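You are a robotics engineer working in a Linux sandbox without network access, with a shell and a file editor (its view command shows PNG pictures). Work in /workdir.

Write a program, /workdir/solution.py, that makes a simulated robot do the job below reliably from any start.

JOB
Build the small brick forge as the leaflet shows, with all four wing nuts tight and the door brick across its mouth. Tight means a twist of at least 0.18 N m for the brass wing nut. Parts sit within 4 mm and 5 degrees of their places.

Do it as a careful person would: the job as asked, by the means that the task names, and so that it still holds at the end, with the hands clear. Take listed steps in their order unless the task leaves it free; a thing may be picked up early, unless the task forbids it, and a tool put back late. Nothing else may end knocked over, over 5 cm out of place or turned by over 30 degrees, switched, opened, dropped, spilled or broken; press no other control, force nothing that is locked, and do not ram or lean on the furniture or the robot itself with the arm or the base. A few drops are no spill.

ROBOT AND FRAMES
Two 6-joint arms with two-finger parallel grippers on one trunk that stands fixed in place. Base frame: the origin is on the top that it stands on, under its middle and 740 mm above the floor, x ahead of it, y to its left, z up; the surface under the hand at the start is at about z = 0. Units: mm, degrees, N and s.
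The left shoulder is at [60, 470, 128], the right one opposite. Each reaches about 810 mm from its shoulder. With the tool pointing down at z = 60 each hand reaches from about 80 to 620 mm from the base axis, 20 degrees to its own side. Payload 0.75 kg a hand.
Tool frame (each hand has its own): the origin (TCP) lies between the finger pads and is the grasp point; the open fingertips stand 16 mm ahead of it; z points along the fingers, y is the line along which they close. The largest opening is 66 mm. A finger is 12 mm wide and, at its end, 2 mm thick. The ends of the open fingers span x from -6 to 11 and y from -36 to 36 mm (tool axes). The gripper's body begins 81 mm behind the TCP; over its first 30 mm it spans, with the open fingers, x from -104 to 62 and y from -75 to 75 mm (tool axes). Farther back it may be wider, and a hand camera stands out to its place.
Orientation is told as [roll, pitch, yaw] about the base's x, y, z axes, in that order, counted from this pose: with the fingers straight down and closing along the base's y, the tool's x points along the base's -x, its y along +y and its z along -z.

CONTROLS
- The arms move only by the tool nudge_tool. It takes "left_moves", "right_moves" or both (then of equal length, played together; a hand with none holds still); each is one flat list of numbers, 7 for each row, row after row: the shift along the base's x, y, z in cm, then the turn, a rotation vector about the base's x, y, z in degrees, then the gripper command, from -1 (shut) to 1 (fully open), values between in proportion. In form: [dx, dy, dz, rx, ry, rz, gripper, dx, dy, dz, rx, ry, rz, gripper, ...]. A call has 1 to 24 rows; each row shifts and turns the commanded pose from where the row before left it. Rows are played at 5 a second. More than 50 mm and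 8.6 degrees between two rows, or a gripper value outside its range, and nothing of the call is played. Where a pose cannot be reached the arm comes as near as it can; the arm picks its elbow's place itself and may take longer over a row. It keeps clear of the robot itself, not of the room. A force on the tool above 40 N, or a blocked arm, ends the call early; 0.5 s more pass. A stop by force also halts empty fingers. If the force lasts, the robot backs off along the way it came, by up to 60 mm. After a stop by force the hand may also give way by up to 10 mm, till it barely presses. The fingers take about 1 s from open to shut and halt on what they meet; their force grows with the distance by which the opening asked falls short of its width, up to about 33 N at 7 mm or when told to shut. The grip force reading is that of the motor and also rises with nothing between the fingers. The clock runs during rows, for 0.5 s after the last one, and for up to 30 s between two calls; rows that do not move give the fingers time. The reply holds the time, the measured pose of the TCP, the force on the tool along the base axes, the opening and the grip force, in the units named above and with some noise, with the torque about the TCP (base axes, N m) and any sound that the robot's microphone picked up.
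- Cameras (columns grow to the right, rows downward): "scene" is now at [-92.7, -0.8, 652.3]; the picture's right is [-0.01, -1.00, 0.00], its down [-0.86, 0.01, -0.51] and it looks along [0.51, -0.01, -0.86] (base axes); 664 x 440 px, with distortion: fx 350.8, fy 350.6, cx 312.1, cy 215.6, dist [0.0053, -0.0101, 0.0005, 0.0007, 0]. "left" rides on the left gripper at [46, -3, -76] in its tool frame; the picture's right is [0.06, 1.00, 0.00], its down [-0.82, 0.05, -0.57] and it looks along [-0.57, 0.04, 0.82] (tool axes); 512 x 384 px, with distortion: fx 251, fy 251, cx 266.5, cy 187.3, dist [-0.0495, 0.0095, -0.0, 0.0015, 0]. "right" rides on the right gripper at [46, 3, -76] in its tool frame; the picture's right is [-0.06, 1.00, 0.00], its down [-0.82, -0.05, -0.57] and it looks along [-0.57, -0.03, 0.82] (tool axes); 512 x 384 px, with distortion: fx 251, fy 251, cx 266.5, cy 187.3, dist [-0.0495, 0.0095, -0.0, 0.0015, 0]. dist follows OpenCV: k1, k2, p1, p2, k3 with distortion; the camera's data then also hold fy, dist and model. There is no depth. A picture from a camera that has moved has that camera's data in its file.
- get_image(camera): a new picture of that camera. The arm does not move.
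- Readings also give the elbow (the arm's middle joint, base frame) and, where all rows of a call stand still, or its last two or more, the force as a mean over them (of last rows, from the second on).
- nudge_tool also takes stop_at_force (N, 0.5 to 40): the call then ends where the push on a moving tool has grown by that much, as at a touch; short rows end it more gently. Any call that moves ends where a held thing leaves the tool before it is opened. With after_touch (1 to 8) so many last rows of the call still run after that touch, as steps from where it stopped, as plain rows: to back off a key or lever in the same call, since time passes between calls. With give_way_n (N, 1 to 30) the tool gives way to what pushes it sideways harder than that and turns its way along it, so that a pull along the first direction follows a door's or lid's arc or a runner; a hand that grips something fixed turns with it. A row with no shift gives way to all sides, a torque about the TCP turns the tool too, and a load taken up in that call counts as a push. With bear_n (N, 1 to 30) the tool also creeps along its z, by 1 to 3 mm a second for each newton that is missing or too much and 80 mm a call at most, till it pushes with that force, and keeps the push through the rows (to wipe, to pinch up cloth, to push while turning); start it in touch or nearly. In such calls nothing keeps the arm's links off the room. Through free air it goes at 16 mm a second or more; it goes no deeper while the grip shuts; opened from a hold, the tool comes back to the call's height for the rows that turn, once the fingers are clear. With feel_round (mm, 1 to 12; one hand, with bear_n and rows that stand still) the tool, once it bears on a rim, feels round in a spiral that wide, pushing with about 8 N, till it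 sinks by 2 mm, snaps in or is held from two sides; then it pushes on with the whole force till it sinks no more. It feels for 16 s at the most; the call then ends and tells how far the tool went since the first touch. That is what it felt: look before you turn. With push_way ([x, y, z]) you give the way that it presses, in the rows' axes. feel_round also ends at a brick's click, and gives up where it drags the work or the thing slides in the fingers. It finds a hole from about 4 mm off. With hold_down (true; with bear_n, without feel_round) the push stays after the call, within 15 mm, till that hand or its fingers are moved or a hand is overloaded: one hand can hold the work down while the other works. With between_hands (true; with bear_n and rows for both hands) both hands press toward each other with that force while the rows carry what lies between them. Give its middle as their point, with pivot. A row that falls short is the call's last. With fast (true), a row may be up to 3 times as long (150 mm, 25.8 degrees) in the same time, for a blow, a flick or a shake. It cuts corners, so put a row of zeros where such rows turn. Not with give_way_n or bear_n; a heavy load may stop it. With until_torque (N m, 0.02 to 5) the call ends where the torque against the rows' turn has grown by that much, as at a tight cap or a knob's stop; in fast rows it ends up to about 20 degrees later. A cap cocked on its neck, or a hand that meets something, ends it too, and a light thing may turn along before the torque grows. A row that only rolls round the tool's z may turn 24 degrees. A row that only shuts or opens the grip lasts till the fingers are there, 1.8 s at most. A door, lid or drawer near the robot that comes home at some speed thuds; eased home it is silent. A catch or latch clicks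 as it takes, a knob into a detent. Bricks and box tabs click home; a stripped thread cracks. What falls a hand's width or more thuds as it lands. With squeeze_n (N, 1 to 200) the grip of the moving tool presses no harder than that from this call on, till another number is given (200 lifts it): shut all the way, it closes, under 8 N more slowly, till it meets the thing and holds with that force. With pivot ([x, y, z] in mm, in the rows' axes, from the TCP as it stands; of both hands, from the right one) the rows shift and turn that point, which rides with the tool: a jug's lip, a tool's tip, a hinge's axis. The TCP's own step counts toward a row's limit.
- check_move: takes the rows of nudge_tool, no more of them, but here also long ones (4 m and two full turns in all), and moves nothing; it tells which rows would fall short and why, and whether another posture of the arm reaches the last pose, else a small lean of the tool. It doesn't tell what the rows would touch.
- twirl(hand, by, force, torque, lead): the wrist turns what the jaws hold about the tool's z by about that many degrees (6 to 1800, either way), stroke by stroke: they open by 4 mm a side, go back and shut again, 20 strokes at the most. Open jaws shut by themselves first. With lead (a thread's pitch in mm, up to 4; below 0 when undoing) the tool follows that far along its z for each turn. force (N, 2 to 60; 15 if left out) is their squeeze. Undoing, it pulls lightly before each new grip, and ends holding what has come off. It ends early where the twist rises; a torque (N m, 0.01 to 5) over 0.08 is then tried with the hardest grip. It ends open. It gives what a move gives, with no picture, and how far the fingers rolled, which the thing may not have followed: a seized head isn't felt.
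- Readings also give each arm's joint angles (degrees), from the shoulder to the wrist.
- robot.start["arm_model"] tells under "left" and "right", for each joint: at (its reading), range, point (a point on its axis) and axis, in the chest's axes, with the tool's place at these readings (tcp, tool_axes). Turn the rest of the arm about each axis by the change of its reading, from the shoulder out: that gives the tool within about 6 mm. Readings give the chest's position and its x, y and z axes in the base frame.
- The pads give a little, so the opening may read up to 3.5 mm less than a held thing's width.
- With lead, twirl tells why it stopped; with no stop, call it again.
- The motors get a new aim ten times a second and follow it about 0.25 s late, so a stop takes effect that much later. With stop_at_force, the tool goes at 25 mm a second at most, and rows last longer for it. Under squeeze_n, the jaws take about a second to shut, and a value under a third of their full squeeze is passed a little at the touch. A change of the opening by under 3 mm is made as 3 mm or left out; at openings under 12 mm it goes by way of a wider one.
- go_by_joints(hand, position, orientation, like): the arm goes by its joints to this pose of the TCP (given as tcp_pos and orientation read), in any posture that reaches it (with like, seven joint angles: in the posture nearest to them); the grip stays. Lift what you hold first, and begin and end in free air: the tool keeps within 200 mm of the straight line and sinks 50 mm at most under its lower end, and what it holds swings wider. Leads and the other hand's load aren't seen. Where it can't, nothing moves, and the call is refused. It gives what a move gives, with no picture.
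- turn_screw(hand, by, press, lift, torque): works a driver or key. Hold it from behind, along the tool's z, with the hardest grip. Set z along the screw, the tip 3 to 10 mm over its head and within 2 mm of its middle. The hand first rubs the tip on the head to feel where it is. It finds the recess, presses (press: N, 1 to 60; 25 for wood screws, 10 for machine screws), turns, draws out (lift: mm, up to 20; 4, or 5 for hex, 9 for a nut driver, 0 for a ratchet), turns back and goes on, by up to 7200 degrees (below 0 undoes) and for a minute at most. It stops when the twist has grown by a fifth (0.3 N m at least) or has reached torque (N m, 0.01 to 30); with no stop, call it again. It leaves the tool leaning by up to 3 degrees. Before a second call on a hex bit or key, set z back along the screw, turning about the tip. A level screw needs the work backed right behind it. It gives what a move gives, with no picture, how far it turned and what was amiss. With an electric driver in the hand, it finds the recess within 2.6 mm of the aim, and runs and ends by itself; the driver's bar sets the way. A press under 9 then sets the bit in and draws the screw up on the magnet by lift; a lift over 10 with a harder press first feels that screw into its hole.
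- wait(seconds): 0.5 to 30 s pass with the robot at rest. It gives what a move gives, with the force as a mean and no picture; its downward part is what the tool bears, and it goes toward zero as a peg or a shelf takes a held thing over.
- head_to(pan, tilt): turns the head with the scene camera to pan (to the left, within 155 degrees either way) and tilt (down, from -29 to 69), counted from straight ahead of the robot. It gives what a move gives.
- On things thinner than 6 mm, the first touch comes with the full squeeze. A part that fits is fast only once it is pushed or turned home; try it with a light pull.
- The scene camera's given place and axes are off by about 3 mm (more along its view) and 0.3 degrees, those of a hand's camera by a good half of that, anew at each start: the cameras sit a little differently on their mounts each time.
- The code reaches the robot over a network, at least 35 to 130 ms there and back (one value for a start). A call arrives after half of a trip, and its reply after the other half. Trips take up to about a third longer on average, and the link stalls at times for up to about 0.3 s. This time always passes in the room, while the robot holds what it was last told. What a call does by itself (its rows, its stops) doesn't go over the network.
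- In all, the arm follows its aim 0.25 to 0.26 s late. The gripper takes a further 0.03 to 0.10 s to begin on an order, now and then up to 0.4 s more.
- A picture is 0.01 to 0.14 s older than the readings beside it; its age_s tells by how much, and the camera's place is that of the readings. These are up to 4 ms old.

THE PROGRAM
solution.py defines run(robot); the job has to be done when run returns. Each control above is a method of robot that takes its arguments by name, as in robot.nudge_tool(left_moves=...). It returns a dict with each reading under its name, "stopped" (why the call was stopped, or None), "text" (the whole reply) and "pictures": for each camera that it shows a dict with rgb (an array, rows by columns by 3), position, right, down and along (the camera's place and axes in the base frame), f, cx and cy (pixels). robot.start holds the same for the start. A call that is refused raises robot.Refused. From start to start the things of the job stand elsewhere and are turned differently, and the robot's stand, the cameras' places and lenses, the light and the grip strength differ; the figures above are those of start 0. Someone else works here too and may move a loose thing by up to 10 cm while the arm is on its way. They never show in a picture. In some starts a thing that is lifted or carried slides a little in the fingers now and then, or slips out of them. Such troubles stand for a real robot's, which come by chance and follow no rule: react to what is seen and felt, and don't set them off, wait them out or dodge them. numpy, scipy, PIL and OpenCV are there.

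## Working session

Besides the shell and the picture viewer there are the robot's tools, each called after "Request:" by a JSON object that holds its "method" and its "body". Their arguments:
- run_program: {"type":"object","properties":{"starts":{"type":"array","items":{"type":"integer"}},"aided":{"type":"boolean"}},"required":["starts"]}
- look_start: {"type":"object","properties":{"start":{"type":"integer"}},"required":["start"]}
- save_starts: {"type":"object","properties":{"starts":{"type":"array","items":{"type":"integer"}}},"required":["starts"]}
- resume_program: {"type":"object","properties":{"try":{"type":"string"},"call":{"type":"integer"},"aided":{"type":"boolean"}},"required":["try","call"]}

Start 0 reads:
time_s: 0.0
left_tcp_pos: [309.9, 169.0, 230.3]
left_orientation: [0.7, 0.4, -0.2]
left_contact_force: [-0.3, -1.1, 0.2]
left_wrist_torque: [-0.02, -0.02, -0.01]
left_width: 66.0
left_grasp_force: 0.1
left_joint angles: [50.4, 6.7, 0.0, 81.2, -0.1, 93.0, 50.1]
left_elbow: [120.0, 396.9, 419.0]
right_tcp_pos: [277.0, -78.4, 265.6]
right_orientation: [-0.8, 0.3, 0.2]
right_contact_force: [0.0, -0.2, -0.6]
right_wrist_torque: [0.04, 0.02, -0.02]
right_width: 66.0
right_grasp_force: 0.0
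right_joint angles: [61.0, 20.5, 0.0, 54.6, 0.0, 105.8, 60.7]
right_elbow: [138.0, -329.1, 388.0]
chest position: [-0.0, -0.1, 128.0]
chest axes: [[1.0, 0.0, 0.0], [0.0, 1.0, 0.0], [0.0, 0.0, 1.0]]
head pan, tilt: [-0.7, 59.4]
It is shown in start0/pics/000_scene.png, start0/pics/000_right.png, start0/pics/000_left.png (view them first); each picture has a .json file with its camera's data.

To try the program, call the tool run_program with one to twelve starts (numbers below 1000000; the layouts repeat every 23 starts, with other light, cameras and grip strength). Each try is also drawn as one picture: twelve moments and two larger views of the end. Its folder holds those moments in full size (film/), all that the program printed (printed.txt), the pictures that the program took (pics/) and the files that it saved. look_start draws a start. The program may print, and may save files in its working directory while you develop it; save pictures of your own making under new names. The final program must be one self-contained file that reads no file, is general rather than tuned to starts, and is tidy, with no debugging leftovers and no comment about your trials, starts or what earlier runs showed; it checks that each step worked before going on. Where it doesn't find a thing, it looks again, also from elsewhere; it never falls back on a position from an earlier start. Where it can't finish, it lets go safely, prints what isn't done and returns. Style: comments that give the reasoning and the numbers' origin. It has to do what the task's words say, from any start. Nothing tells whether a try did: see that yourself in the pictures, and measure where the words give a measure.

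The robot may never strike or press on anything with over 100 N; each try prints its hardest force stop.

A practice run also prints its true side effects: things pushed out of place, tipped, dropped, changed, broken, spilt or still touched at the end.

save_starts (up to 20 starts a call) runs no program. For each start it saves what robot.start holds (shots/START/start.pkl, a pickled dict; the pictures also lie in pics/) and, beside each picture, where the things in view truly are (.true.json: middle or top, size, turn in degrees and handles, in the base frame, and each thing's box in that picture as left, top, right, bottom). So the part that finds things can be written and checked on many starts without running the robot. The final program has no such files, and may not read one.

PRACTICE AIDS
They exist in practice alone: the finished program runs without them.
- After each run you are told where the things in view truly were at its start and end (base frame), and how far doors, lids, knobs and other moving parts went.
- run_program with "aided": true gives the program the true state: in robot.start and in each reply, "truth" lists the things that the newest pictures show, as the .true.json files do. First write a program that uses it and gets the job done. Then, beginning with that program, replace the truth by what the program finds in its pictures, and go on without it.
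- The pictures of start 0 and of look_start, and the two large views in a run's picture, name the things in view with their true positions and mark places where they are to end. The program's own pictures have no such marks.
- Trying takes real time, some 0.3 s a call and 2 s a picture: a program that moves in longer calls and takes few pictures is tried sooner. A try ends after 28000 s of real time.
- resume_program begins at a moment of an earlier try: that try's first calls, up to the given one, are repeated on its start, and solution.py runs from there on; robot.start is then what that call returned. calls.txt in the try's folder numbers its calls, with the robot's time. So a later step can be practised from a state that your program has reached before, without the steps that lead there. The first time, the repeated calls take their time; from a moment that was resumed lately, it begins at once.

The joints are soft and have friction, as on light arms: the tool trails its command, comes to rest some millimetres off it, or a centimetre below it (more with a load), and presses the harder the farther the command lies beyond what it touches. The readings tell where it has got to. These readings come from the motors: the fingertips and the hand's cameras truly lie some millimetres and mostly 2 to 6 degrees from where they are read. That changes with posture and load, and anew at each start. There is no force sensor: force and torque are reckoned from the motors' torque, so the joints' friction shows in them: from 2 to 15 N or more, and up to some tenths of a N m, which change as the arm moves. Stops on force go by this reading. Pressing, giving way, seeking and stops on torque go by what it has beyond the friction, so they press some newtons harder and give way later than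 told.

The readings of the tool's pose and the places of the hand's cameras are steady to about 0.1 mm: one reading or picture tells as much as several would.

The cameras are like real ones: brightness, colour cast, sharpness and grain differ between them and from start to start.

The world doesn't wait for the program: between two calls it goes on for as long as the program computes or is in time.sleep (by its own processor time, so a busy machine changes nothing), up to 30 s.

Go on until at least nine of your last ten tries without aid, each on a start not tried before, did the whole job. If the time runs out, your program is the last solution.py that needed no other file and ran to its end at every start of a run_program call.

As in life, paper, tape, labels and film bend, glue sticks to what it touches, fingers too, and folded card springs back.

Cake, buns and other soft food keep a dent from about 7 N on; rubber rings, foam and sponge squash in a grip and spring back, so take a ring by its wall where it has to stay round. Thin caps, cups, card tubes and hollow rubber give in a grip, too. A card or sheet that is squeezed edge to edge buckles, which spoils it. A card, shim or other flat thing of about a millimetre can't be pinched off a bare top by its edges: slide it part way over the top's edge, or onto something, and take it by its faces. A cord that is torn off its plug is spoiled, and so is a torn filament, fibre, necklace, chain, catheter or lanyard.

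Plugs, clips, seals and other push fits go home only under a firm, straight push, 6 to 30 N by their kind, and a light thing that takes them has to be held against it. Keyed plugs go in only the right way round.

```bash
cd /workdir; ls -laR . | head -50; cat start0/pics/*.json; nproc; free -g; python3 -V; python3 -c "import cv2, scipy, numpy; print(cv2.__version__, scipy.__version__, numpy.__version__)"; pip list 2>/dev/null
```

```text
.:
total 16
drwxr-xr-x  4 agent agent 4096 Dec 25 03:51 .
drwxr-xr-x 22 root  root  4096 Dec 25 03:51 ..
drwxr-xr-x  2 agent agent 4096 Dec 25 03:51 pics
drwxr-xr-x  3 agent agent 4096 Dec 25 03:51 start0

./pics:
total 8
drwxr-xr-x 2 agent agent 4096 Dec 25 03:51 .
drwxr-xr-x 4 agent agent 4096 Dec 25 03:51 ..

./start0:
total 12
drwxr-xr-x 3 agent agent 4096 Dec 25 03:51 .
drwxr-xr-x 4 agent agent 4096 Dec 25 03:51 ..
drwxr-xr-x 2 agent agent 4096 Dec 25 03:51 pics

./start0/pics:
total 1008
drwxr-xr-x 2 agent agent   4096 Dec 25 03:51 .
drwxr-xr-x 3 agent agent   4096 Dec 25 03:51 ..
-rw-r--r-- 1 agent agent    271 Jan  1  1970 000_left.json
-rw-r--r-- 1 agent agent 297447 Jan  1  1970 000_left.png
-rw-r--r-- 1 agent agent    270 Jan  1  1970 000_right.json
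-rw-r--r-- 1 agent agent 324994 Jan  1  1970 000_right.png
-rw-r--r-- 1 agent agent    271 Jan  1  1970 000_scene.json
-rw-r--r-- 1 agent agent 381409 Jan  1  1970 000_scene.png
{"position": [264.4, 165.4, 306.5], "right": [-0.0565, 0.9983, 0.0126], "down": [0.8205, 0.0392, 0.5703], "along": [0.5689, 0.0426, -0.8213], "f": 251.0, "cx": 266.5, "cy": 187.3, "fy": 251.0, "dist": [-0.0495, 0.0095, -0.0, 0.0015, 0], "model": "radial", "age_s": 0.039}{"position": [231.9, -73.8, 341.6], "right": [0.0558, 0.9983, -0.014], "down": [0.82, -0.0377, 0.5711], "along": [0.5697, -0.0433, -0.8208], "f": 251.0, "cx": 266.5, "cy": 187.3, "fy": 251.0, "dist": [-0.0495, 0.0095, -0.0, 0.0015, 0], "model": "radial", "age_s": 0.023}{"position": [-92.7, -0.8, 652.3], "right": [-0.012, -0.9999, 0.0], "down": [-0.8604, 0.0103, -0.5095], "along": [0.5094, -0.0061, -0.8605], "f": 350.8, "cx": 312.1, "cy": 215.6, "fy": 350.6, "dist": [0.0053, -0.0101, 0.0005, 0.0007, 0], "model": "radial", "age_s": 0.03}2
               total        used        free      shared  buff/cache   available
Mem:               3           0           3           0           0           3
Swap:              0           0           0
Python 3.13.15
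4.12.0 1.16.1 2.3.5
```

View /workdir/start0/pics/000_scene.png

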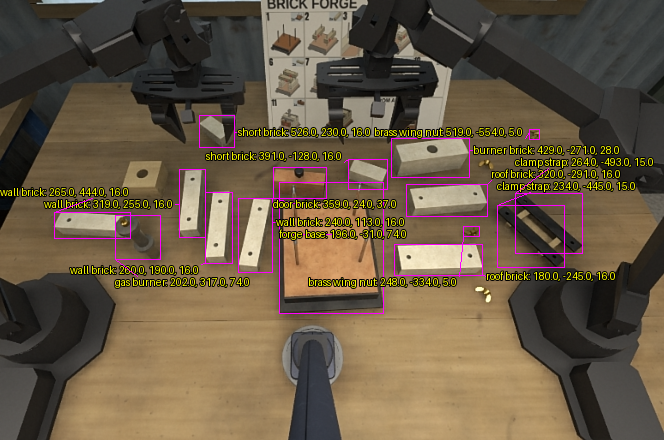

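View /workdir/start0/pics/000_right.png

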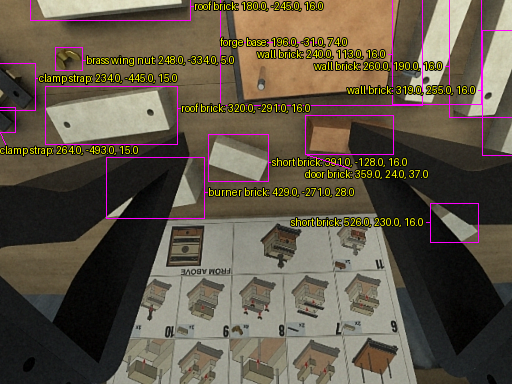

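View /workdir/start0/pics/000_left.png

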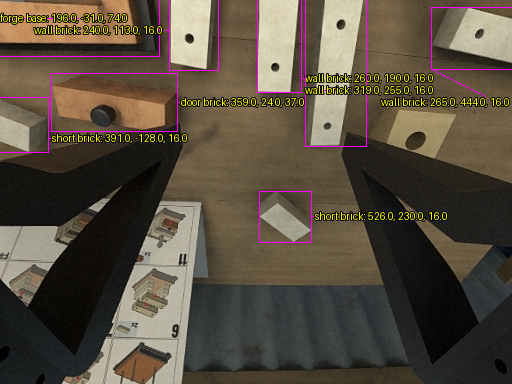

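Request:
{"method": "save_starts", "body": {"starts": [0,1,2,3,4,5,6,7,8,9,10,11]}}

```text
shots/0: start.pkl, pics/000_scene.true.json, pics/000_right.true.json, pics/000_left.true.json
shots/1: start.pkl, pics/000_scene.true.json, pics/000_right.true.json, pics/000_left.true.json
shots/2: start.pkl, pics/000_scene.true.json, pics/000_right.true.json, pics/000_left.true.json
shots/3: start.pkl, pics/000_scene.true.json, pics/000_right.true.json, pics/000_left.true.json
shots/4: start.pkl, pics/000_scene.true.json, pics/000_right.true.json, pics/000_left.true.json
shots/5: start.pkl, pics/000_scene.true.json, pics/000_right.true.json, pics/000_left.true.json
shots/6: start.pkl, pics/000_scene.true.json, pics/000_right.true.json, pics/000_left.true.json
shots/7: start.pkl, pics/000_scene.true.json, pics/000_right.true.json, pics/000_left.true.json
shots/8: start.pkl, pics/000_scene.true.json, pics/000_right.true.json, pics/000_left.true.json
shots/9: start.pkl, pics/000_scene.true.json, pics/000_right.true.json, pics/000_left.true.json
shots/10: start.pkl, pics/000_scene.true.json, pics/000_right.true.json, pics/000_left.true.json
shots/11: start.pkl, pics/000_scene.true.json, pics/000_right.true.json, pics/000_left.true.json
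```

Request:
{"method": "look_start", "body": {"start": 1}}

```text
time_s: 0.0
left_tcp_pos: [320.3, 149.3, 284.2]
left_orientation: [0.6, 0.5, -0.2]
left_contact_force: [0.1, -0.5, 0.0]
left_wrist_torque: [-0.02, -0.01, -0.07]
left_width: 65.9
left_grasp_force: 0.1
left_joint angles: [50.9, 13.1, 0.0, 62.0, 0.1, 105.8, 50.7]
left_elbow: [140.1, 372.0, 406.9]
right_tcp_pos: [332.4, -118.4, 261.2]
right_orientation: [-0.7, 0.5, 0.2]
right_contact_force: [1.2, -0.5, -0.3]
right_wrist_torque: [0.02, -0.03, -0.02]
right_width: 65.9
right_grasp_force: 0.0
right_joint angles: [52.3, 19.5, 0.0, 57.0, 0.0, 104.4, 52.0]
right_elbow: [156.0, -345.9, 391.1]
chest position: [0.1, 0.0, 127.9]
chest axes: [[1.0, -0.0002, 0.0], [0.0002, 1.0, 0.0], [0.0, 0.0, 1.0]]
head pan, tilt: [-6.4, 60.2]
pictures: runs/002_start1/pics/000_scene.png, runs/002_start1/pics/000_right.png, runs/002_start1/pics/000_left.png
```

```bash
cd /workdir; cat shots/0/pics/000_scene.true.json; echo; python3 -c "
import pickle
s=pickle.load(open('shots/0/start.pkl','rb'))
for k,v in s.items():
    if k=='pictures':
        for c,p in v.items():
            print(c,{a:(b if a!='rgb' else b.shape) for a,b in p.items()})
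    else: print(k,repr(v))
"; ls -R shots/0 runs
```

```text
{"time_s": 0.0, "things": [{"name": "forge base", "centre": [196.0, -31.0, 74.0], "size": [190.0, 227.0, 148.0], "yaw": -88.0, "tilt": 0, "foot_top_z": [0.0, 148.0], "box": [279, 182, 383, 313]}, {"name": "wall brick", "centre": [240.0, 113.0, 16.0], "size": [36.0, 152.0, 32.0], "yaw": -97.0, "tilt": 0, "foot_top_z": [0.0, 32.0], "box": [238, 198, 272, 272]}, {"name": "wall brick", "centre": [260.0, 190.0, 16.0], "size": [36.0, 152.0, 32.0], "yaw": -88.0, "tilt": 0, "foot_top_z": [0.0, 32.0], "box": [205, 192, 232, 263]}, {"name": "wall brick", "centre": [319.0, 255.0, 16.0], "size": [36.0, 152.0, 32.0], "yaw": -85.0, "tilt": 0, "foot_top_z": [0.0, 32.0], "box": [179, 169, 205, 237]}, {"name": "wall brick", "centre": [265.0, 444.0, 16.0], "size": [36.0, 152.0, 32.0], "yaw": -4.0, "tilt": 0, "foot_top_z": [0.0, 32.0], "box": [54, 212, 130, 238]}, {"name": "short brick", "centre": [526.0, 230.0, 16.0], "size": [78.0, 36.0, 32.0], "yaw": -132.0, "tilt": 0, "foot_top_z": [0.0, 32.0], "box": [199, 115, 234, 147]}, {"name": "roof brick", "centre": [180.0, -245.0, 16.0], "size": [154.0, 50.0, 32.0], "yaw": -89.0, "tilt": 0, "foot_top_z": [0.0, 32.0], "box": [394, 244, 482, 275]}, {"name": "clamp strap", "centre": [234.0, -445.0, 15.0], "size": [150.0, 25.0, 5.0], "yaw": 32.0, "tilt": 0, "foot_top_z": [12.0, 17.0], "box": [497, 205, 564, 267]}, {"name": "short brick", "centre": [391.0, -128.0, 16.0], "size": [78.0, 36.0, 32.0], "yaw": 66.0, "tilt": 0, "foot_top_z": [0.0, 32.0], "box": [348, 159, 387, 189]}, {"name": "roof brick", "centre": [320.0, -291.0, 16.0], "size": [154.0, 50.0, 32.0], "yaw": -85.0, "tilt": 0, "foot_top_z": [0.0, 32.0], "box": [406, 184, 487, 216]}, {"name": "clamp strap", "centre": [264.0, -493.0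, 15.0], "size": [150.0, 25.0, 5.0], "yaw": 32.0, "tilt": 0, "foot_top_z": [12.0, 17.0], "box": [515, 193, 582, 253]}, {"name": "burner brick", "centre": [429.0, -271.0, 28.0], "size": [154.0, 48.0, 56.0], "yaw": -82.0, "tilt": 0, "foot_top_z": [0.0, 56.0], "box": [391, 138, 469, 177]}, {"name": "gas burner", "centre": [202.0, 317.0, 74.0], "size": [38.0, 38.0, 147.0], "yaw": -74.0, "tilt": 0, "foot_top_z": [0.0, 147.0], "box": [115, 215, 160, 259]}, {"name": "door brick", "centre": [359.0, 24.0, 37.0], "size": [110.0, 32.0, 73.0], "yaw": -97.0, "tilt": 0, "foot_top_z": [0.0, 73.0], "box": [273, 167, 326, 198]}, {"name": "brass wing nut", "centre": [248.0, -334.0, 5.0], "size": [33.0, 14.0, 18.0], "yaw": 109.0, "tilt": 112, "foot_top_z": [-5.0, 15.0], "box": [463, 226, 479, 236]}, {"name": "brass wing nut", "centre": [519.0, -554.0, 5.0], "size": [33.0, 14.0, 18.0], "yaw": 168.0, "tilt": 112, "foot_top_z": [-5.0, 15.0], "box": [529, 129, 539, 139]}]}
stopped None
text 'time_s: 0.0\nleft_tcp_pos: [309.9, 169.0, 230.3]\nleft_orientation: [0.7, 0.4, -0.2]\nleft_contact_force: [-0.3, -1.1, 0.2]\nleft_wrist_torque: [-0.02, -0.02, -0.01]\nleft_width: 66.0\nleft_grasp_force: 0.1\nleft_joint angles: [50.4, 6.7, 0.0, 81.2, -0.1, 93.0, 50.1]\nleft_elbow: [120.0, 396.9, 419.0]\nright_tcp_pos: [277.0, -78.4, 265.6]\nright_orientation: [-0.8, 0.3, 0.2]\nright_contact_force: [0.0, -0.2, -0.6]\nright_wrist_torque: [0.04, 0.02, -0.02]\nright_width: 66.0\nright_grasp_force: 0.0\nright_joint angles: [61.0, 20.5, 0.0, 54.6, 0.0, 105.8, 60.7]\nright_elbow: [138.0, -329.1, 388.0]\nchest position: [-0.0, -0.1, 128.0]\nchest axes: [[1.0, 0.0, 0.0], [0.0, 1.0, 0.0], [0.0, 0.0, 1.0]]\nhead pan, tilt: [-0.7, 59.4]'
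time_s 0.0
left_tcp_pos [309.9, 169.0, 230.3]
left_orientation [0.7, 0.4, -0.2]
left_contact_force [-0.3, -1.1, 0.2]
left_wrist_torque [-0.02, -0.02, -0.01]
left_width 66.0
left_grasp_force 0.1
left_joint angles [50.4, 6.7, 0.0, 81.2, -0.1, 93.0, 50.1]
left_elbow [120.0, 396.9, 419.0]
right_tcp_pos [277.0, -78.4, 265.6]
right_orientation [-0.8, 0.3, 0.2]
right_contact_force [0.0, -0.2, -0.6]
right_wrist_torque [0.04, 0.02, -0.02]
right_width 66.0
right_grasp_force 0.0
right_joint angles [61.0, 20.5, 0.0, 54.6, 0.0, 105.8, 60.7]
right_elbow [138.0, -329.1, 388.0]
chest position [-0.0, -0.1, 128.0]
chest axes [[1.0, 0.0, 0.0], [0.0, 1.0, 0.0], [0.0, 0.0, 1.0]]
head pan, tilt [-0.7, 59.4]
scene {'position': array([-92.7,  -0.8, 652.3]), 'right': array([-0.012 , -0.9999,  0.    ]), 'down': array([-0.8604,  0.0103, -0.5095]), 'along': array([ 0.5094, -0.0061, -0.8605]), 'f': 350.8, 'cx': 312.1, 'cy': 215.6, 'fy': 350.6, 'dist': array([ 0.0053, -0.0101,  0.0005,  0.0007,  0.    ]), 'model': 'radial', 'age_s': 0.03, 'rgb': (440, 664, 3)}
right {'position': array([231.9, -73.8, 341.6]), 'right': array([ 0.0558,  0.9983, -0.014 ]), 'down': array([ 0.82  , -0.0377,  0.5711]), 'along': array([ 0.5697, -0.0433, -0.8208]), 'f': 251.0, 'cx': 266.5, 'cy': 187.3, 'fy': 251.0, 'dist': array([-0.0495,  0.0095, -0.    ,  0.0015,  0.    ]), 'model': 'radial', 'age_s': 0.023, 'rgb': (384, 512, 3)}
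left {'position': array([264.4, 165.4, 306.5]), 'right': array([-0.0565,  0.9983,  0.0126]), 'down': array([0.8205, 0.0392, 0.5703]), 'along': array([ 0.5689,  0.0426, -0.8213]), 'f': 251.0, 'cx': 266.5, 'cy': 187.3, 'fy': 251.0, 'dist': array([-0.0495,  0.0095, -0.    ,  0.0015,  0.    ]), 'model': 'radial', 'age_s': 0.039, 'rgb': (384, 512, 3)}
arm_model {'left': {'at': [50.36, 6.72, 0.0, 81.18, -0.12, 92.96, 50.13], 'range': [[-175.0, 175.0], [-104.0, 70.0], [0.0, 0.0], [2.0, 178.0], [-175.0, 175.0], [-105.0, 126.0], [-175.0, 175.0]], 'point': [[60.0, 470.0, -48.0], [60.0, 470.0, 0.0], [60.0, 470.0, 0.0], [120.1, 397.4, 291.0], [247.6, 243.5, 298.3], [311.4, 166.6, 302.0], [310.6, 167.9, 197.3]], 'axis': [[0.0, 0.0, -1.0], [0.7701, 0.638, 0.0], [0.0, 0.0, 0.0], [0.7701, 0.638, 0.0], [-0.6375, 0.7696, -0.0367], [0.77, 0.638, 0.0021], [0.0079, -0.0128, 0.9999]], 'slides': [False, False, False, False, False, False, False], 'tcp': [309.9, 169.1, 102.3], 'tool_axes': [[-1.0, 0.0032, 0.0071], [0.0033, 0.9999, 0.0128], [-0.0071, 0.0128, -0.9999]]}, 'right': {'at': [61.0, 20.47, 0.0, 54.63, -0.05, 105.75, 60.72], 'range': [[-175.0, 175.0], [-104.0, 70.0], [0.0, 0.0], [2.0, 178.0], [-175.0, 175.0], [-105.0, 126.0], [-175.0, 175.0]], 'point': [[60.0, -470.0, -48.0], [60.0, -470.0, 0.0], [60.0, -470.0, 0.0], [137.9, -329.4, 260.3], [231.6, -160.4, 311.7], [278.5, -75.9, 337.4], [277.8, -77.3, 232.6]], 'axis': [[0.0, 0.0, 1.0], [-0.8746, 0.4848, 0.0], [0.0, 0.0, 0.0], [-0.8746, 0.4848, 0.0], [0.4685, 0.8453, 0.257], [-0.8745, 0.4849, -0.0008], [-0.0066, -0.0135, -0.9999]], 'slides': [False, False, False, False, False, False, False], 'tcp': [277.2, -78.5, 137.7], 'tool_axes': [[-1.0, -0.004, 0.0058], [-0.004, 0.9999, -0.0135], [-0.0058, -0.0135, -0.9999]]}}
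runs:
002_start1

runs/002_start1:
pics

runs/002_start1/pics:
000_left.json
000_left.png
000_right.json
000_right.png
000_scene.json
000_scene.png

shots/0:
pics
start.pkl

shots/0/pics:
000_left.json
000_left.png
000_left.true.json
000_right.json
000_right.png
000_right.true.json
000_scene.json
000_scene.png
000_scene.true.json
```

View /workdir/runs/002_start1/pics/000_scene.png

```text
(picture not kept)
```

Request:
{"method": "save_starts", "body": {"starts": [12,13,14,15,16,17,18,19,20,21,22,23,24,25]}}

```text
shots/12: start.pkl, pics/000_scene.true.json, pics/000_right.true.json, pics/000_left.true.json
shots/13: start.pkl, pics/000_scene.true.json, pics/000_right.true.json, pics/000_left.true.json
shots/14: start.pkl, pics/000_scene.true.json, pics/000_right.true.json, pics/000_left.true.json
shots/15: start.pkl, pics/000_scene.true.json, pics/000_right.true.json, pics/000_left.true.json
shots/16: start.pkl, pics/000_scene.true.json, pics/000_right.true.json, pics/000_left.true.json
shots/17: start.pkl, pics/000_scene.true.json, pics/000_right.true.json, pics/000_left.true.json
shots/18: start.pkl, pics/000_scene.true.json, pics/000_right.true.json, pics/000_left.true.json
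shots/19: start.pkl, pics/000_scene.true.json, pics/000_right.true.json, pics/000_left.true.json
shots/20: start.pkl, pics/000_scene.true.json, pics/000_right.true.json, pics/000_left.true.json
shots/21: start.pkl, pics/000_scene.true.json, pics/000_right.true.json, pics/000_left.true.json
shots/22: start.pkl, pics/000_scene.true.json, pics/000_right.true.json, pics/000_left.true.json
shots/23: start.pkl, pics/000_scene.true.json, pics/000_right.true.json, pics/000_left.true.json
shots/24: start.pkl, pics/000_scene.true.json, pics/000_right.true.json, pics/000_left.true.json
shots/25: start.pkl, pics/000_scene.true.json, pics/000_right.true.json, pics/000_left.true.json
```

```bash
cd /workdir; cat > /tmp/ls_truth.py <<'E'
import json,sys,pickle
import numpy as np
for s in range(26):
    seen={}
    for c in ['scene','left','right']:
        for t in json.load(open(f'shots/{s}/pics/000_{c}.true.json'))['things']:
            seen[(t['name'],tuple(t['centre']))]=t
    print('start',s)
    by={}
    for (n,c),t in sorted(seen.items()):
        by.setdefault(n,[]).append(f"({c[0]:.0f},{c[1]:.0f},{c[2]:.0f}|{t['yaw']:.0f},{t['tilt']})")
    for n,v in by.items(): print('   ',n,' '.join(v))
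E
python3 /tmp/ls_truth.py
```

```text
start 0
    brass wing nut (248,-334,5|109,112) (519,-554,5|168,112)
    burner brick (429,-271,28|-82,0)
    clamp strap (234,-445,15|32,0) (264,-493,15|32,0)
    door brick (359,24,37|-97,0)
    forge base (196,-31,74|-88,0)
    gas burner (202,317,74|-74,0)
    roof brick (180,-245,16|-89,0) (320,-291,16|-85,0)
    short brick (391,-128,16|66,0) (526,230,16|-132,0)
    wall brick (240,113,16|-97,0) (260,190,16|-88,0) (265,444,16|-4,0) (319,255,16|-85,0)
start 1
    brass wing nut (397,-540,5|104,112) (407,-640,5|-79,112)
    burner brick (368,-300,28|-141,0)
    clamp strap (257,-490,15|-8,0) (265,-434,15|-8,0)
    door brick (497,-162,37|90,0)
    forge base (313,-90,74|-90,0)
    gas burner (421,131,74|-130,0)
    roof brick (62,-184,16|-156,0) (585,-432,16|-19,0)
    short brick (485,214,16|-145,0) (492,8,16|36,0)
    wall brick (128,-27,16|-153,0) (173,172,16|-100,0) (292,51,16|-84,0) (293,355,16|126,0)
start 2
    brass wing nut (476,-241,5|56,112) (524,-190,5|59,112)
    burner brick (591,-316,28|-146,0)
    clamp strap (301,-376,15|-3,0) (304,-320,15|-3,0)
    door brick (518,247,37|-102,0)
    forge base (409,55,74|101,0)
    gas burner (436,406,74|171,0)
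    roof brick (179,99,16|-63,0) (225,-102,16|-99,0)
    short brick (351,298,16|158,0) (524,385,16|-10,0)
    wall brick (199,344,16|134,0) (287,225,16|-89,0) (291,521,16|21,0) (497,581,16|-96,0)
start 3
    brass wing nut (485,-87,5|83,112) (599,-404,5|83,112)
    burner brick (474,-202,28|99,0)
    clamp strap (225,-383,15|-10,0) (234,-327,15|-10,0)
    door brick (497,63,37|85,0)
    forge base (331,3,74|-88,0)
    gas burner (280,229,74|66,0)
    roof brick (111,-158,16|-81,0) (364,-464,16|12,0)
    short brick (177,293,16|-179,0) (515,373,16|110,0)
    wall brick (168,72,16|176,0) (287,154,16|-85,0) (302,517,16|-46,0) (428,248,16|92,0)
start 4
    brass wing nut (181,-527,5|60,112) (462,-176,5|24,112)
    burner brick (517,-368,28|-91,0)
    clamp strap (330,-543,15|-20,0) (349,-490,15|-20,0)
    door brick (422,435,37|130,0)
    forge base (299,-126,74|-89,0)
    gas burner (560,287,74|26,0)
    roof brick (35,-202,16|-139,0) (302,-351,16|-23,0)
    short brick (200,331,16|13,0) (473,-100,16|114,0)
    wall brick (100,-18,16|10,0) (159,186,16|-70,0) (342,63,16|-155,0) (379,210,16|-63,0)
start 5
    brass wing nut (433,-83,5|18,112) (530,-329,5|-172,112)
    burner brick (452,-190,28|54,0)
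    clamp strap (246,-349,15|26,0) (271,-400,15|26,0)
    door brick (496,70,37|-118,0)
    forge base (282,26,74|-89,0)
    gas burner (367,286,74|-25,0)
    roof brick (85,-174,16|26,0) (303,-200,16|-113,0)
    short brick (334,189,16|-162,0) (611,422,16|-1,0)
    wall brick (87,172,16|82,0) (97,278,16|-113,0) (265,429,16|-85,0) (594,294,16|65,0)
start 6
    brass wing nut (437,-522,5|132,112) (486,-435,5|-161,112)
    burner brick (464,0,28|-62,0)
    clamp strap (317,-464,15|-5,0) (322,-408,15|-5,0)
    door brick (268,254,37|-15,0)
    forge base (271,-51,74|-88,0)
    gas burner (416,278,74|26,0)
    roof brick (155,-284,16|153,0) (346,-304,16|-25,0)
    short brick (484,143,16|-115,0) (515,372,16|-123,0)
    wall brick (84,122,16|-179,0) (121,292,16|134,0) (279,187,16|-91,0) (296,117,16|80,0)
start 7
    brass wing nut (184,-388,5|139,112) (392,-458,5|173,112)
    burner brick (532,-426,28|176,0)
    clamp strap (344,-404,15|-7,0) (351,-349,15|-7,0)
    door brick (484,250,37|172,0)
    forge base (313,26,74|-89,0)
    gas burner (468,154,74|-21,0)
    roof brick (200,-189,16|95,0) (377,-223,16|-42,0)
    short brick (362,203,16|124,0) (614,332,16|-113,0)
    wall brick (142,12,16|-14,0) (192,329,16|-92,0) (230,191,16|-67,0) (333,492,16|-172,0)
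start 8
    brass wing nut (303,-437,5|-9,112) (514,-363,5|-84,112)
    burner brick (389,-155,28|-89,0)
    clamp strap (368,-353,15|0,0) (368,-297,15|0,0)
    door brick (445,274,37|105,0)
    forge base (314,60,74|-90,0)
    gas burner (622,461,74|-139,0)
    roof brick (222,-130,16|-122,0) (498,-124,16|106,0)
    short brick (275,212,16|37,0) (586,385,16|155,0)
    wall brick (133,71,16|-153,0) (259,537,16|173,0) (266,301,16|-90,0) (283,377,16|-86,0)
start 9
    brass wing nut (380,-609,5|134,112) (515,-272,5|-11,112)
    burner brick (397,-305,28|-90,0)
    clamp strap (313,-508,15|-13,0) (326,-453,15|-13,0)
    door brick (442,78,37|-115,0)
    forge base (314,-90,74|-90,0)
    gas burner (142,362,74|-157,0)
    roof brick (95,-237,16|-16,0) (239,-284,16|-88,0)
    short brick (295,79,16|-147,0) (501,-123,16|-166,0)
    wall brick (132,60,16|-91,0) (144,163,16|-104,0) (365,210,16|-81,0) (608,188,16|97,0)
start 10
    brass wing nut (510,-250,5|-43,112) (661,-257,5|26,112)
    burner brick (450,-159,28|158,0)
    clamp strap (361,-323,15|3,0) (364,-379,15|3,0)
    door brick (505,180,37|-68,0)
    forge base (325,9,74|-90,0)
    gas burner (465,484,74|-61,0)
    roof brick (67,-112,16|164,0) (246,-203,16|-93,0)
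    short brick (93,59,16|108,0) (559,379,16|160,0)
    wall brick (166,308,16|-106,0) (235,451,16|-22,0) (294,190,16|-76,0) (515,279,16|93,0)
start 11
    brass wing nut (484,-338,5|-175,112) (548,-276,5|104,112)
    burner brick (351,-498,28|147,0)
    clamp strap (287,-381,15|-11,0) (298,-326,15|-11,0)
    door brick (531,161,37|88,0)
    forge base (353,10,74|-90,0)
    gas burner (404,185,74|-174,0)
    roof brick (99,-181,16|-57,0) (309,-184,16|-84,0)
    short brick (322,559,16|34,0) (414,313,16|-68,0)
    wall brick (114,92,16|112,0) (235,388,16|-66,0) (285,229,16|-179,0) (641,352,16|139,0)
start 12
    brass wing nut (231,-545,5|-156,112) (489,-189,5|100,112)
    burner brick (440,-430,28|96,0)
    clamp strap (301,-387,15|9,0) (310,-442,15|9,0)
    door brick (504,18,37|-60,0)
    forge base (323,-132,74|-85,0)
    gas burner (359,368,74|23,0)
    roof brick (135,-161,16|-69,0) (316,-292,16|-180,0)
    short brick (385,58,16|-85,0) (627,214,16|-62,0)
    wall brick (77,234,16|31,0) (182,309,16|171,0) (184,40,16|-84,0) (251,122,16|-79,0)
start 13
    brass wing nut (272,-568,5|-10,112) (440,-75,5|99,112)
    burner brick (457,-228,28|-5,0)
    clamp strap (278,-409,15|15,0) (293,-463,15|15,0)
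    door brick (452,165,37|126,0)
    forge base (295,-20,74|-89,0)
    gas burner (448,287,74|-45,0)
    roof brick (48,-210,16|-20,0) (229,-226,16|-80,0)
    short brick (325,219,16|-34,0) (527,316,16|61,0)
    wall brick (74,140,16|92,0) (184,251,16|-100,0) (275,115,16|-89,0) (304,400,16|-134,0)
start 14
    brass wing nut (44,-270,5|-81,112) (384,-480,5|-138,112)
    burner brick (322,-198,28|-143,0)
    clamp strap (354,-332,15|7,0) (361,-388,15|7,0)
    door brick (514,57,37|-96,0)
    forge base (342,23,74|-88,0)
    gas burner (515,497,74|132,0)
    roof brick (146,-129,16|-79,0) (541,-305,16|-106,0)
    short brick (288,509,16|-8,0) (486,202,16|97,0)
    wall brick (217,351,16|108,0) (256,259,16|-102,0) (336,157,16|-89,0) (599,340,16|-124,0)
start 15
    brass wing nut (64,-347,5|86,112) (643,-352,5|-101,112)
    burner brick (357,-320,28|-25,0)
    clamp strap (286,-462,15|2,0) (289,-518,15|2,0)
    door brick (469,131,37|-16,0)
    forge base (315,-91,74|-92,0)
    gas burner (629,278,74|115,0)
    roof brick (122,-212,16|-73,0) (495,-323,16|-84,0)
    short brick (487,-51,16|-133,0) (532,264,16|34,0)
    wall brick (209,330,16|106,0) (280,129,16|-89,0) (286,215,16|-115,0) (298,69,16|-92,0)
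start 16
    brass wing nut (108,-281,5|39,112) (217,-300,5|13,112)
    burner brick (468,-477,28|134,0)
    clamp strap (283,-521,15|-7,0) (290,-465,15|-7,0)
    door brick (486,191,37|170,0)
    forge base (304,-133,74|-89,0)
    gas burner (340,316,74|-5,0)
    roof brick (303,-342,16|101,0) (491,-255,16|105,0)
    short brick (418,430,16|166,0) (506,297,16|73,0)
    wall brick (98,-141,16|-166,0) (206,168,16|-89,0) (214,283,16|-96,0) (486,-18,16|-168,0)
start 17
    brass wing nut (507,-107,5|-69,112) (514,-328,5|86,112)
    burner brick (435,-371,28|88,0)
    clamp strap (291,-433,15|10,0) (301,-488,15|10,0)
    door brick (462,120,37|-42,0)
    forge base (311,-64,74|-90,0)
    gas burner (447,243,74|-74,0)
    roof brick (83,-134,16|-123,0) (257,-290,16|63,0)
    short brick (339,188,16|-128,0) (557,236,16|139,0)
    wall brick (129,74,16|-28,0) (216,373,16|-55,0) (240,164,16|16,0) (351,382,16|-2,0)
start 18
    brass wing nut (294,-652,5|-32,112) (416,-320,5|-170,112)
    burner brick (333,-328,28|107,0)
    clamp strap (277,-494,15|11,0) (288,-549,15|11,0)
    door brick (494,-123,37|-49,0)
    forge base (309,-113,74|-86,0)
    gas burner (465,13,74|-86,0)
    roof brick (109,-131,16|71,0) (538,-415,16|-109,0)
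    short brick (150,311,16|66,0) (526,327,16|-13,0)
    wall brick (178,50,16|-84,0) (269,195,16|-82,0) (338,344,16|-15,0) (426,95,16|-89,0)
start 19
    brass wing nut (428,-573,5|-148,112) (606,-353,5|-89,112)
    burner brick (507,-276,28|-110,0)
    clamp strap (256,-443,15|14,0) (270,-497,15|14,0)
    door brick (571,230,37|-138,0)
    forge base (320,-114,74|-91,0)
    gas burner (402,138,74|-168,0)
    roof brick (153,-240,16|-81,0) (359,-316,16|-109,0)
    short brick (398,457,16|-155,0) (511,-8,16|82,0)
    wall brick (150,214,16|99,0) (227,132,16|-76,0) (293,300,16|-74,0) (311,52,16|-87,0)
start 20
    brass wing nut (244,-435,5|156,112) (388,-563,5|83,112)
    burner brick (447,-317,28|-179,0)
    clamp strap (371,-445,15|2,0) (372,-501,15|2,0)
    door brick (563,251,37|66,0)
    forge base (313,-90,74|-90,0)
    gas burner (480,215,74|63,0)
    roof brick (48,-172,16|143,0) (320,-294,16|96,0)
    short brick (197,73,16|70,0) (489,-50,16|-155,0)
    wall brick (116,-2,16|-176,0) (294,181,16|-70,0) (346,423,16|-115,0) (373,85,16|-90,0)
start 21
    brass wing nut (443,-373,5|-160,112) (609,-343,5|-88,112)
    burner brick (380,-303,28|-91,0)
    clamp strap (262,-429,15|2,0) (263,-485,15|2,0)
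    door brick (654,177,37|-180,0)
    forge base (308,-95,74|-84,0)
    gas burner (636,250,74|131,0)
    roof brick (86,-279,16|-43,0) (247,-309,16|-66,0)
    short brick (112,112,16|152,0) (500,-178,16|-118,0)
    wall brick (100,-119,16|40,0) (264,62,16|-93,0) (271,290,16|48,0) (303,171,16|79,0)
start 22
    brass wing nut (598,-383,5|34,112) (628,-447,5|64,112)
    burner brick (458,-325,28|-25,0)
    clamp strap (346,-455,15|1,0) (348,-511,15|1,0)
    door brick (495,-155,37|77,0)
    forge base (313,-90,74|-90,0)
    gas burner (487,144,74|-88,0)
    roof brick (142,-162,16|101,0) (222,-364,16|156,0)
    short brick (209,405,16|83,0) (401,74,16|136,0)
    wall brick (226,151,16|-86,0) (246,61,16|-104,0) (253,273,16|-96,0) (323,210,16|-91,0)
start 23
    brass wing nut (248,-334,5|109,112) (519,-554,5|168,112)
    burner brick (429,-271,28|-82,0)
    clamp strap (234,-445,15|32,0) (264,-493,15|32,0)
    door brick (359,24,37|-97,0)
    forge base (196,-31,74|-88,0)
    gas burner (202,317,74|-74,0)
    roof brick (180,-246,16|-89,0) (320,-291,16|-85,0)
    short brick (391,-128,16|66,0) (526,230,16|-132,0)
    wall brick (240,113,16|-97,0) (260,189,16|-88,0) (265,444,16|-4,0) (319,255,16|-85,0)
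start 24
    brass wing nut (397,-540,5|104,112) (407,-640,5|-79,112)
    burner brick (368,-300,28|-141,0)
    clamp strap (257,-490,15|-8,0) (265,-434,15|-8,0)
    door brick (497,-162,37|90,0)
    forge base (314,-90,74|-90,0)
    gas burner (421,131,74|-130,0)
    roof brick (62,-184,16|-156,0) (585,-432,16|-19,0)
    short brick (485,214,16|-145,0) (492,8,16|36,0)
    wall brick (128,-27,16|-153,0) (173,172,16|-100,0) (292,51,16|-84,0) (293,355,16|126,0)
start 25
    brass wing nut (476,-241,5|56,112) (524,-190,5|59,112)
    burner brick (591,-316,28|-146,0)
    clamp strap (301,-376,15|-3,0) (304,-320,15|-3,0)
    door brick (518,247,37|-102,0)
    forge base (409,55,74|101,0)
    gas burner (436,406,74|171,0)
    roof brick (179,99,16|-63,0) (225,-102,16|-99,0)
    short brick (351,298,16|158,0) (524,385,16|-10,0)
    wall brick (199,344,16|134,0) (287,225,16|-89,0) (291,521,16|21,0) (497,581,16|-96,0)
```

```bash
cd /workdir; mkdir -p tmp; python3 -c "
import pickle,cv2
import numpy as np
for s in [0,2]:
    d=pickle.load(open(f'shots/{s}/start.pkl','rb'))
    im=d['pictures']['scene']['rgb']
    cv2.imwrite(f'tmp/s{s}.png',cv2.resize(im[:,:,::-1],None,fx=2.4,fy=2.4,interpolation=cv2.INTER_CUBIC))
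"
```

```text
(no output)
```

View /workdir/tmp/s0.png

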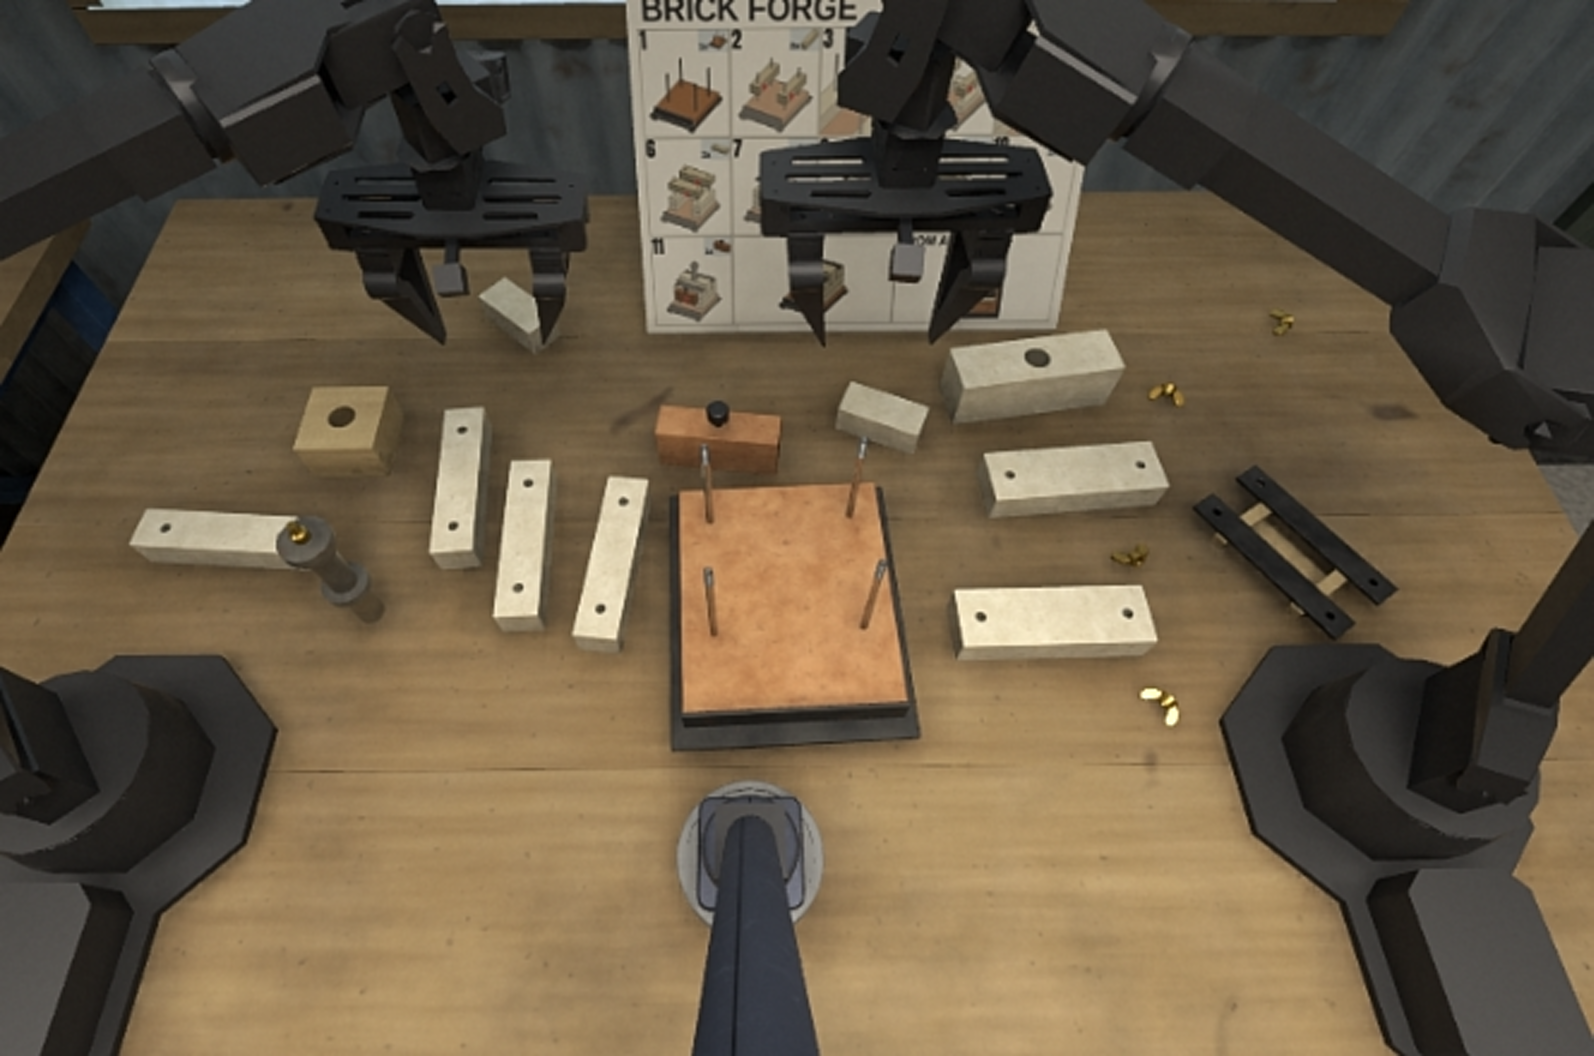

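View /workdir/tmp/s2.png

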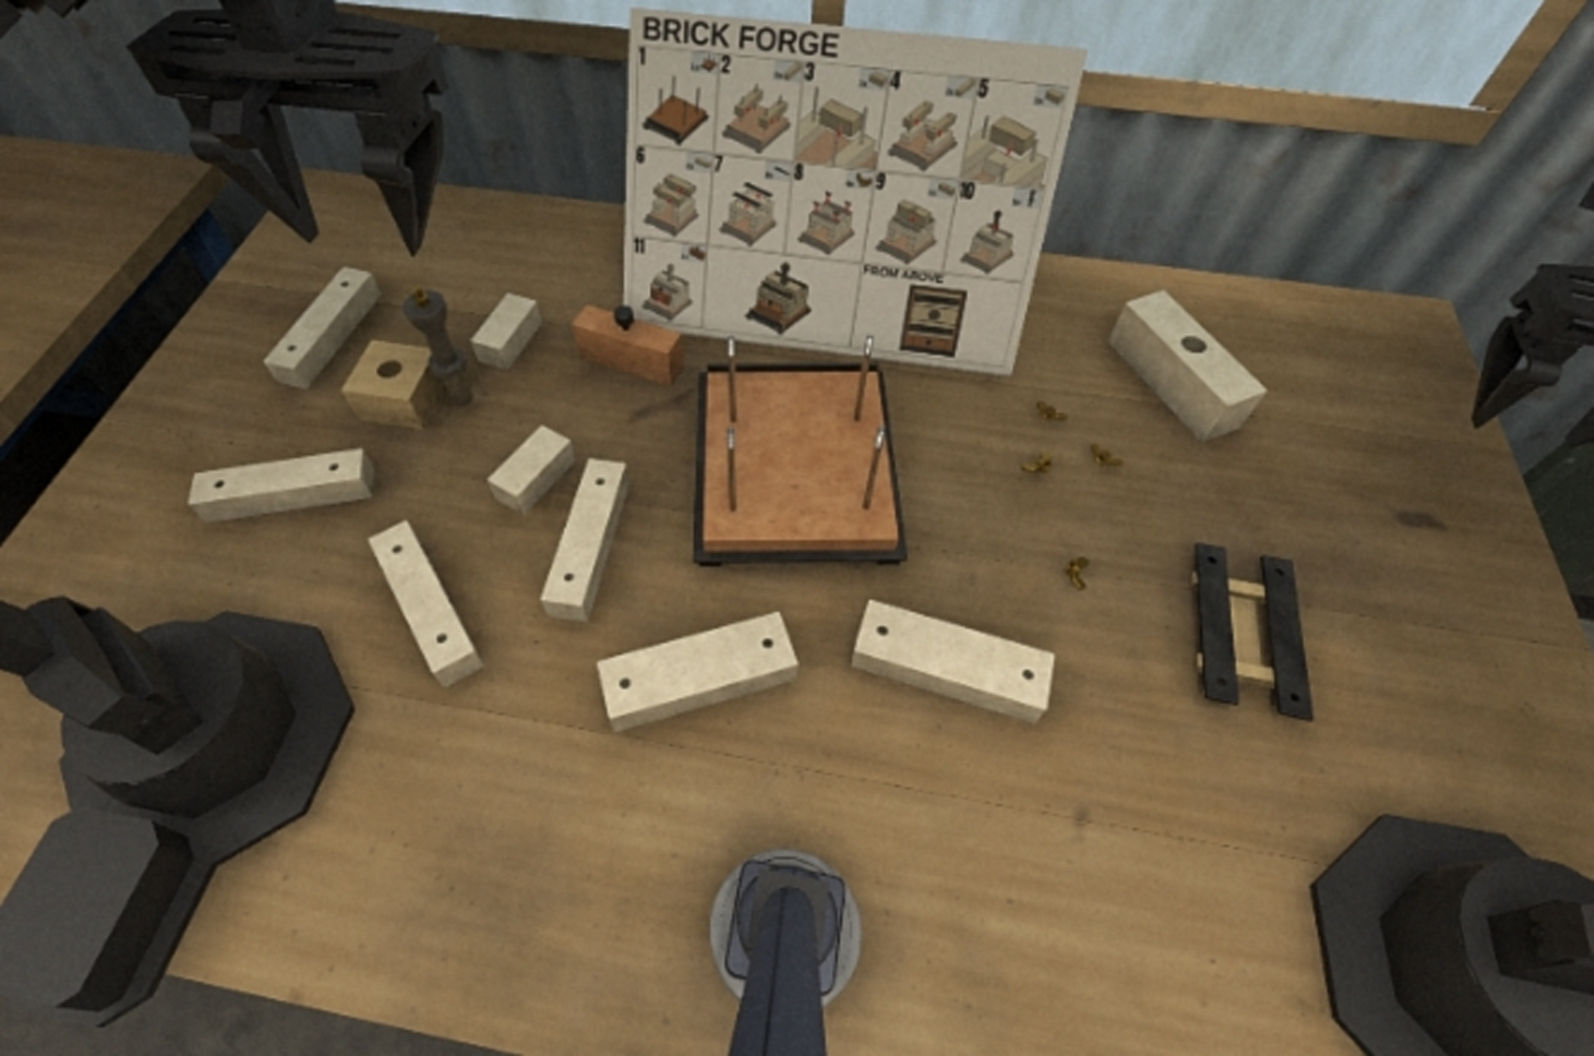

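```bash
cd /workdir; cat > solution.py <<'E'
import numpy as np
from scipy.spatial.transform import Rotation as Rot
R0=np.diag([-1.,1,-1])
def rpy(o): return Rot.from_euler('xyz',o,degrees=True).as_matrix()@R0
def run(robot):
    r=robot.start
    st={h:[np.array(r[h+'_tcp_pos']),rpy(r[h+'_orientation'])] for h in('left','right')}
    def go(h,p,R,g=1):
        p0,Ra=st[h]
        d=np.array(p,float)-p0; w=Rot.from_matrix(R@Ra.T).as_rotvec(degrees=True)
        n=int(max(np.linalg.norm(d)/30,np.linalg.norm(w)/7,1))+1
        rows=[*(d/n/10),*(w/n),g]*n+[0,0,0,0,0,0,g]*2
        r=robot.nudge_tool(**{h+'_moves':[float(x) for x in rows]})
        st[h]=[np.array(p,float),R]
        print(r['text'], list(r['pictures']))
        return r
    print(robot.start.keys())
    go('left',[250,300,300],rpy([0,0,0]))
    go('right',[250,-300,300],rpy([0,0,0]))
    r=robot.head_to(pan=0,tilt=40)
    print(r['text'], list(r['pictures']))
    robot.get_image(camera='scene')
    # leaflet: fingers down, camera looks ahead by 35 deg; pitch it up
    for (x,y,z) in [(470,10,260),(470,-70,260),(470,-150,260),(470,-150,190),(470,-70,190),(470,10,190),(450,10,130),(450,-70,130),(450,-150,130)]:
        go('right',[x,y,z],rpy([0,-30,0]))
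        robot.get_image(camera='right')
E
```

```text
(no output)
```

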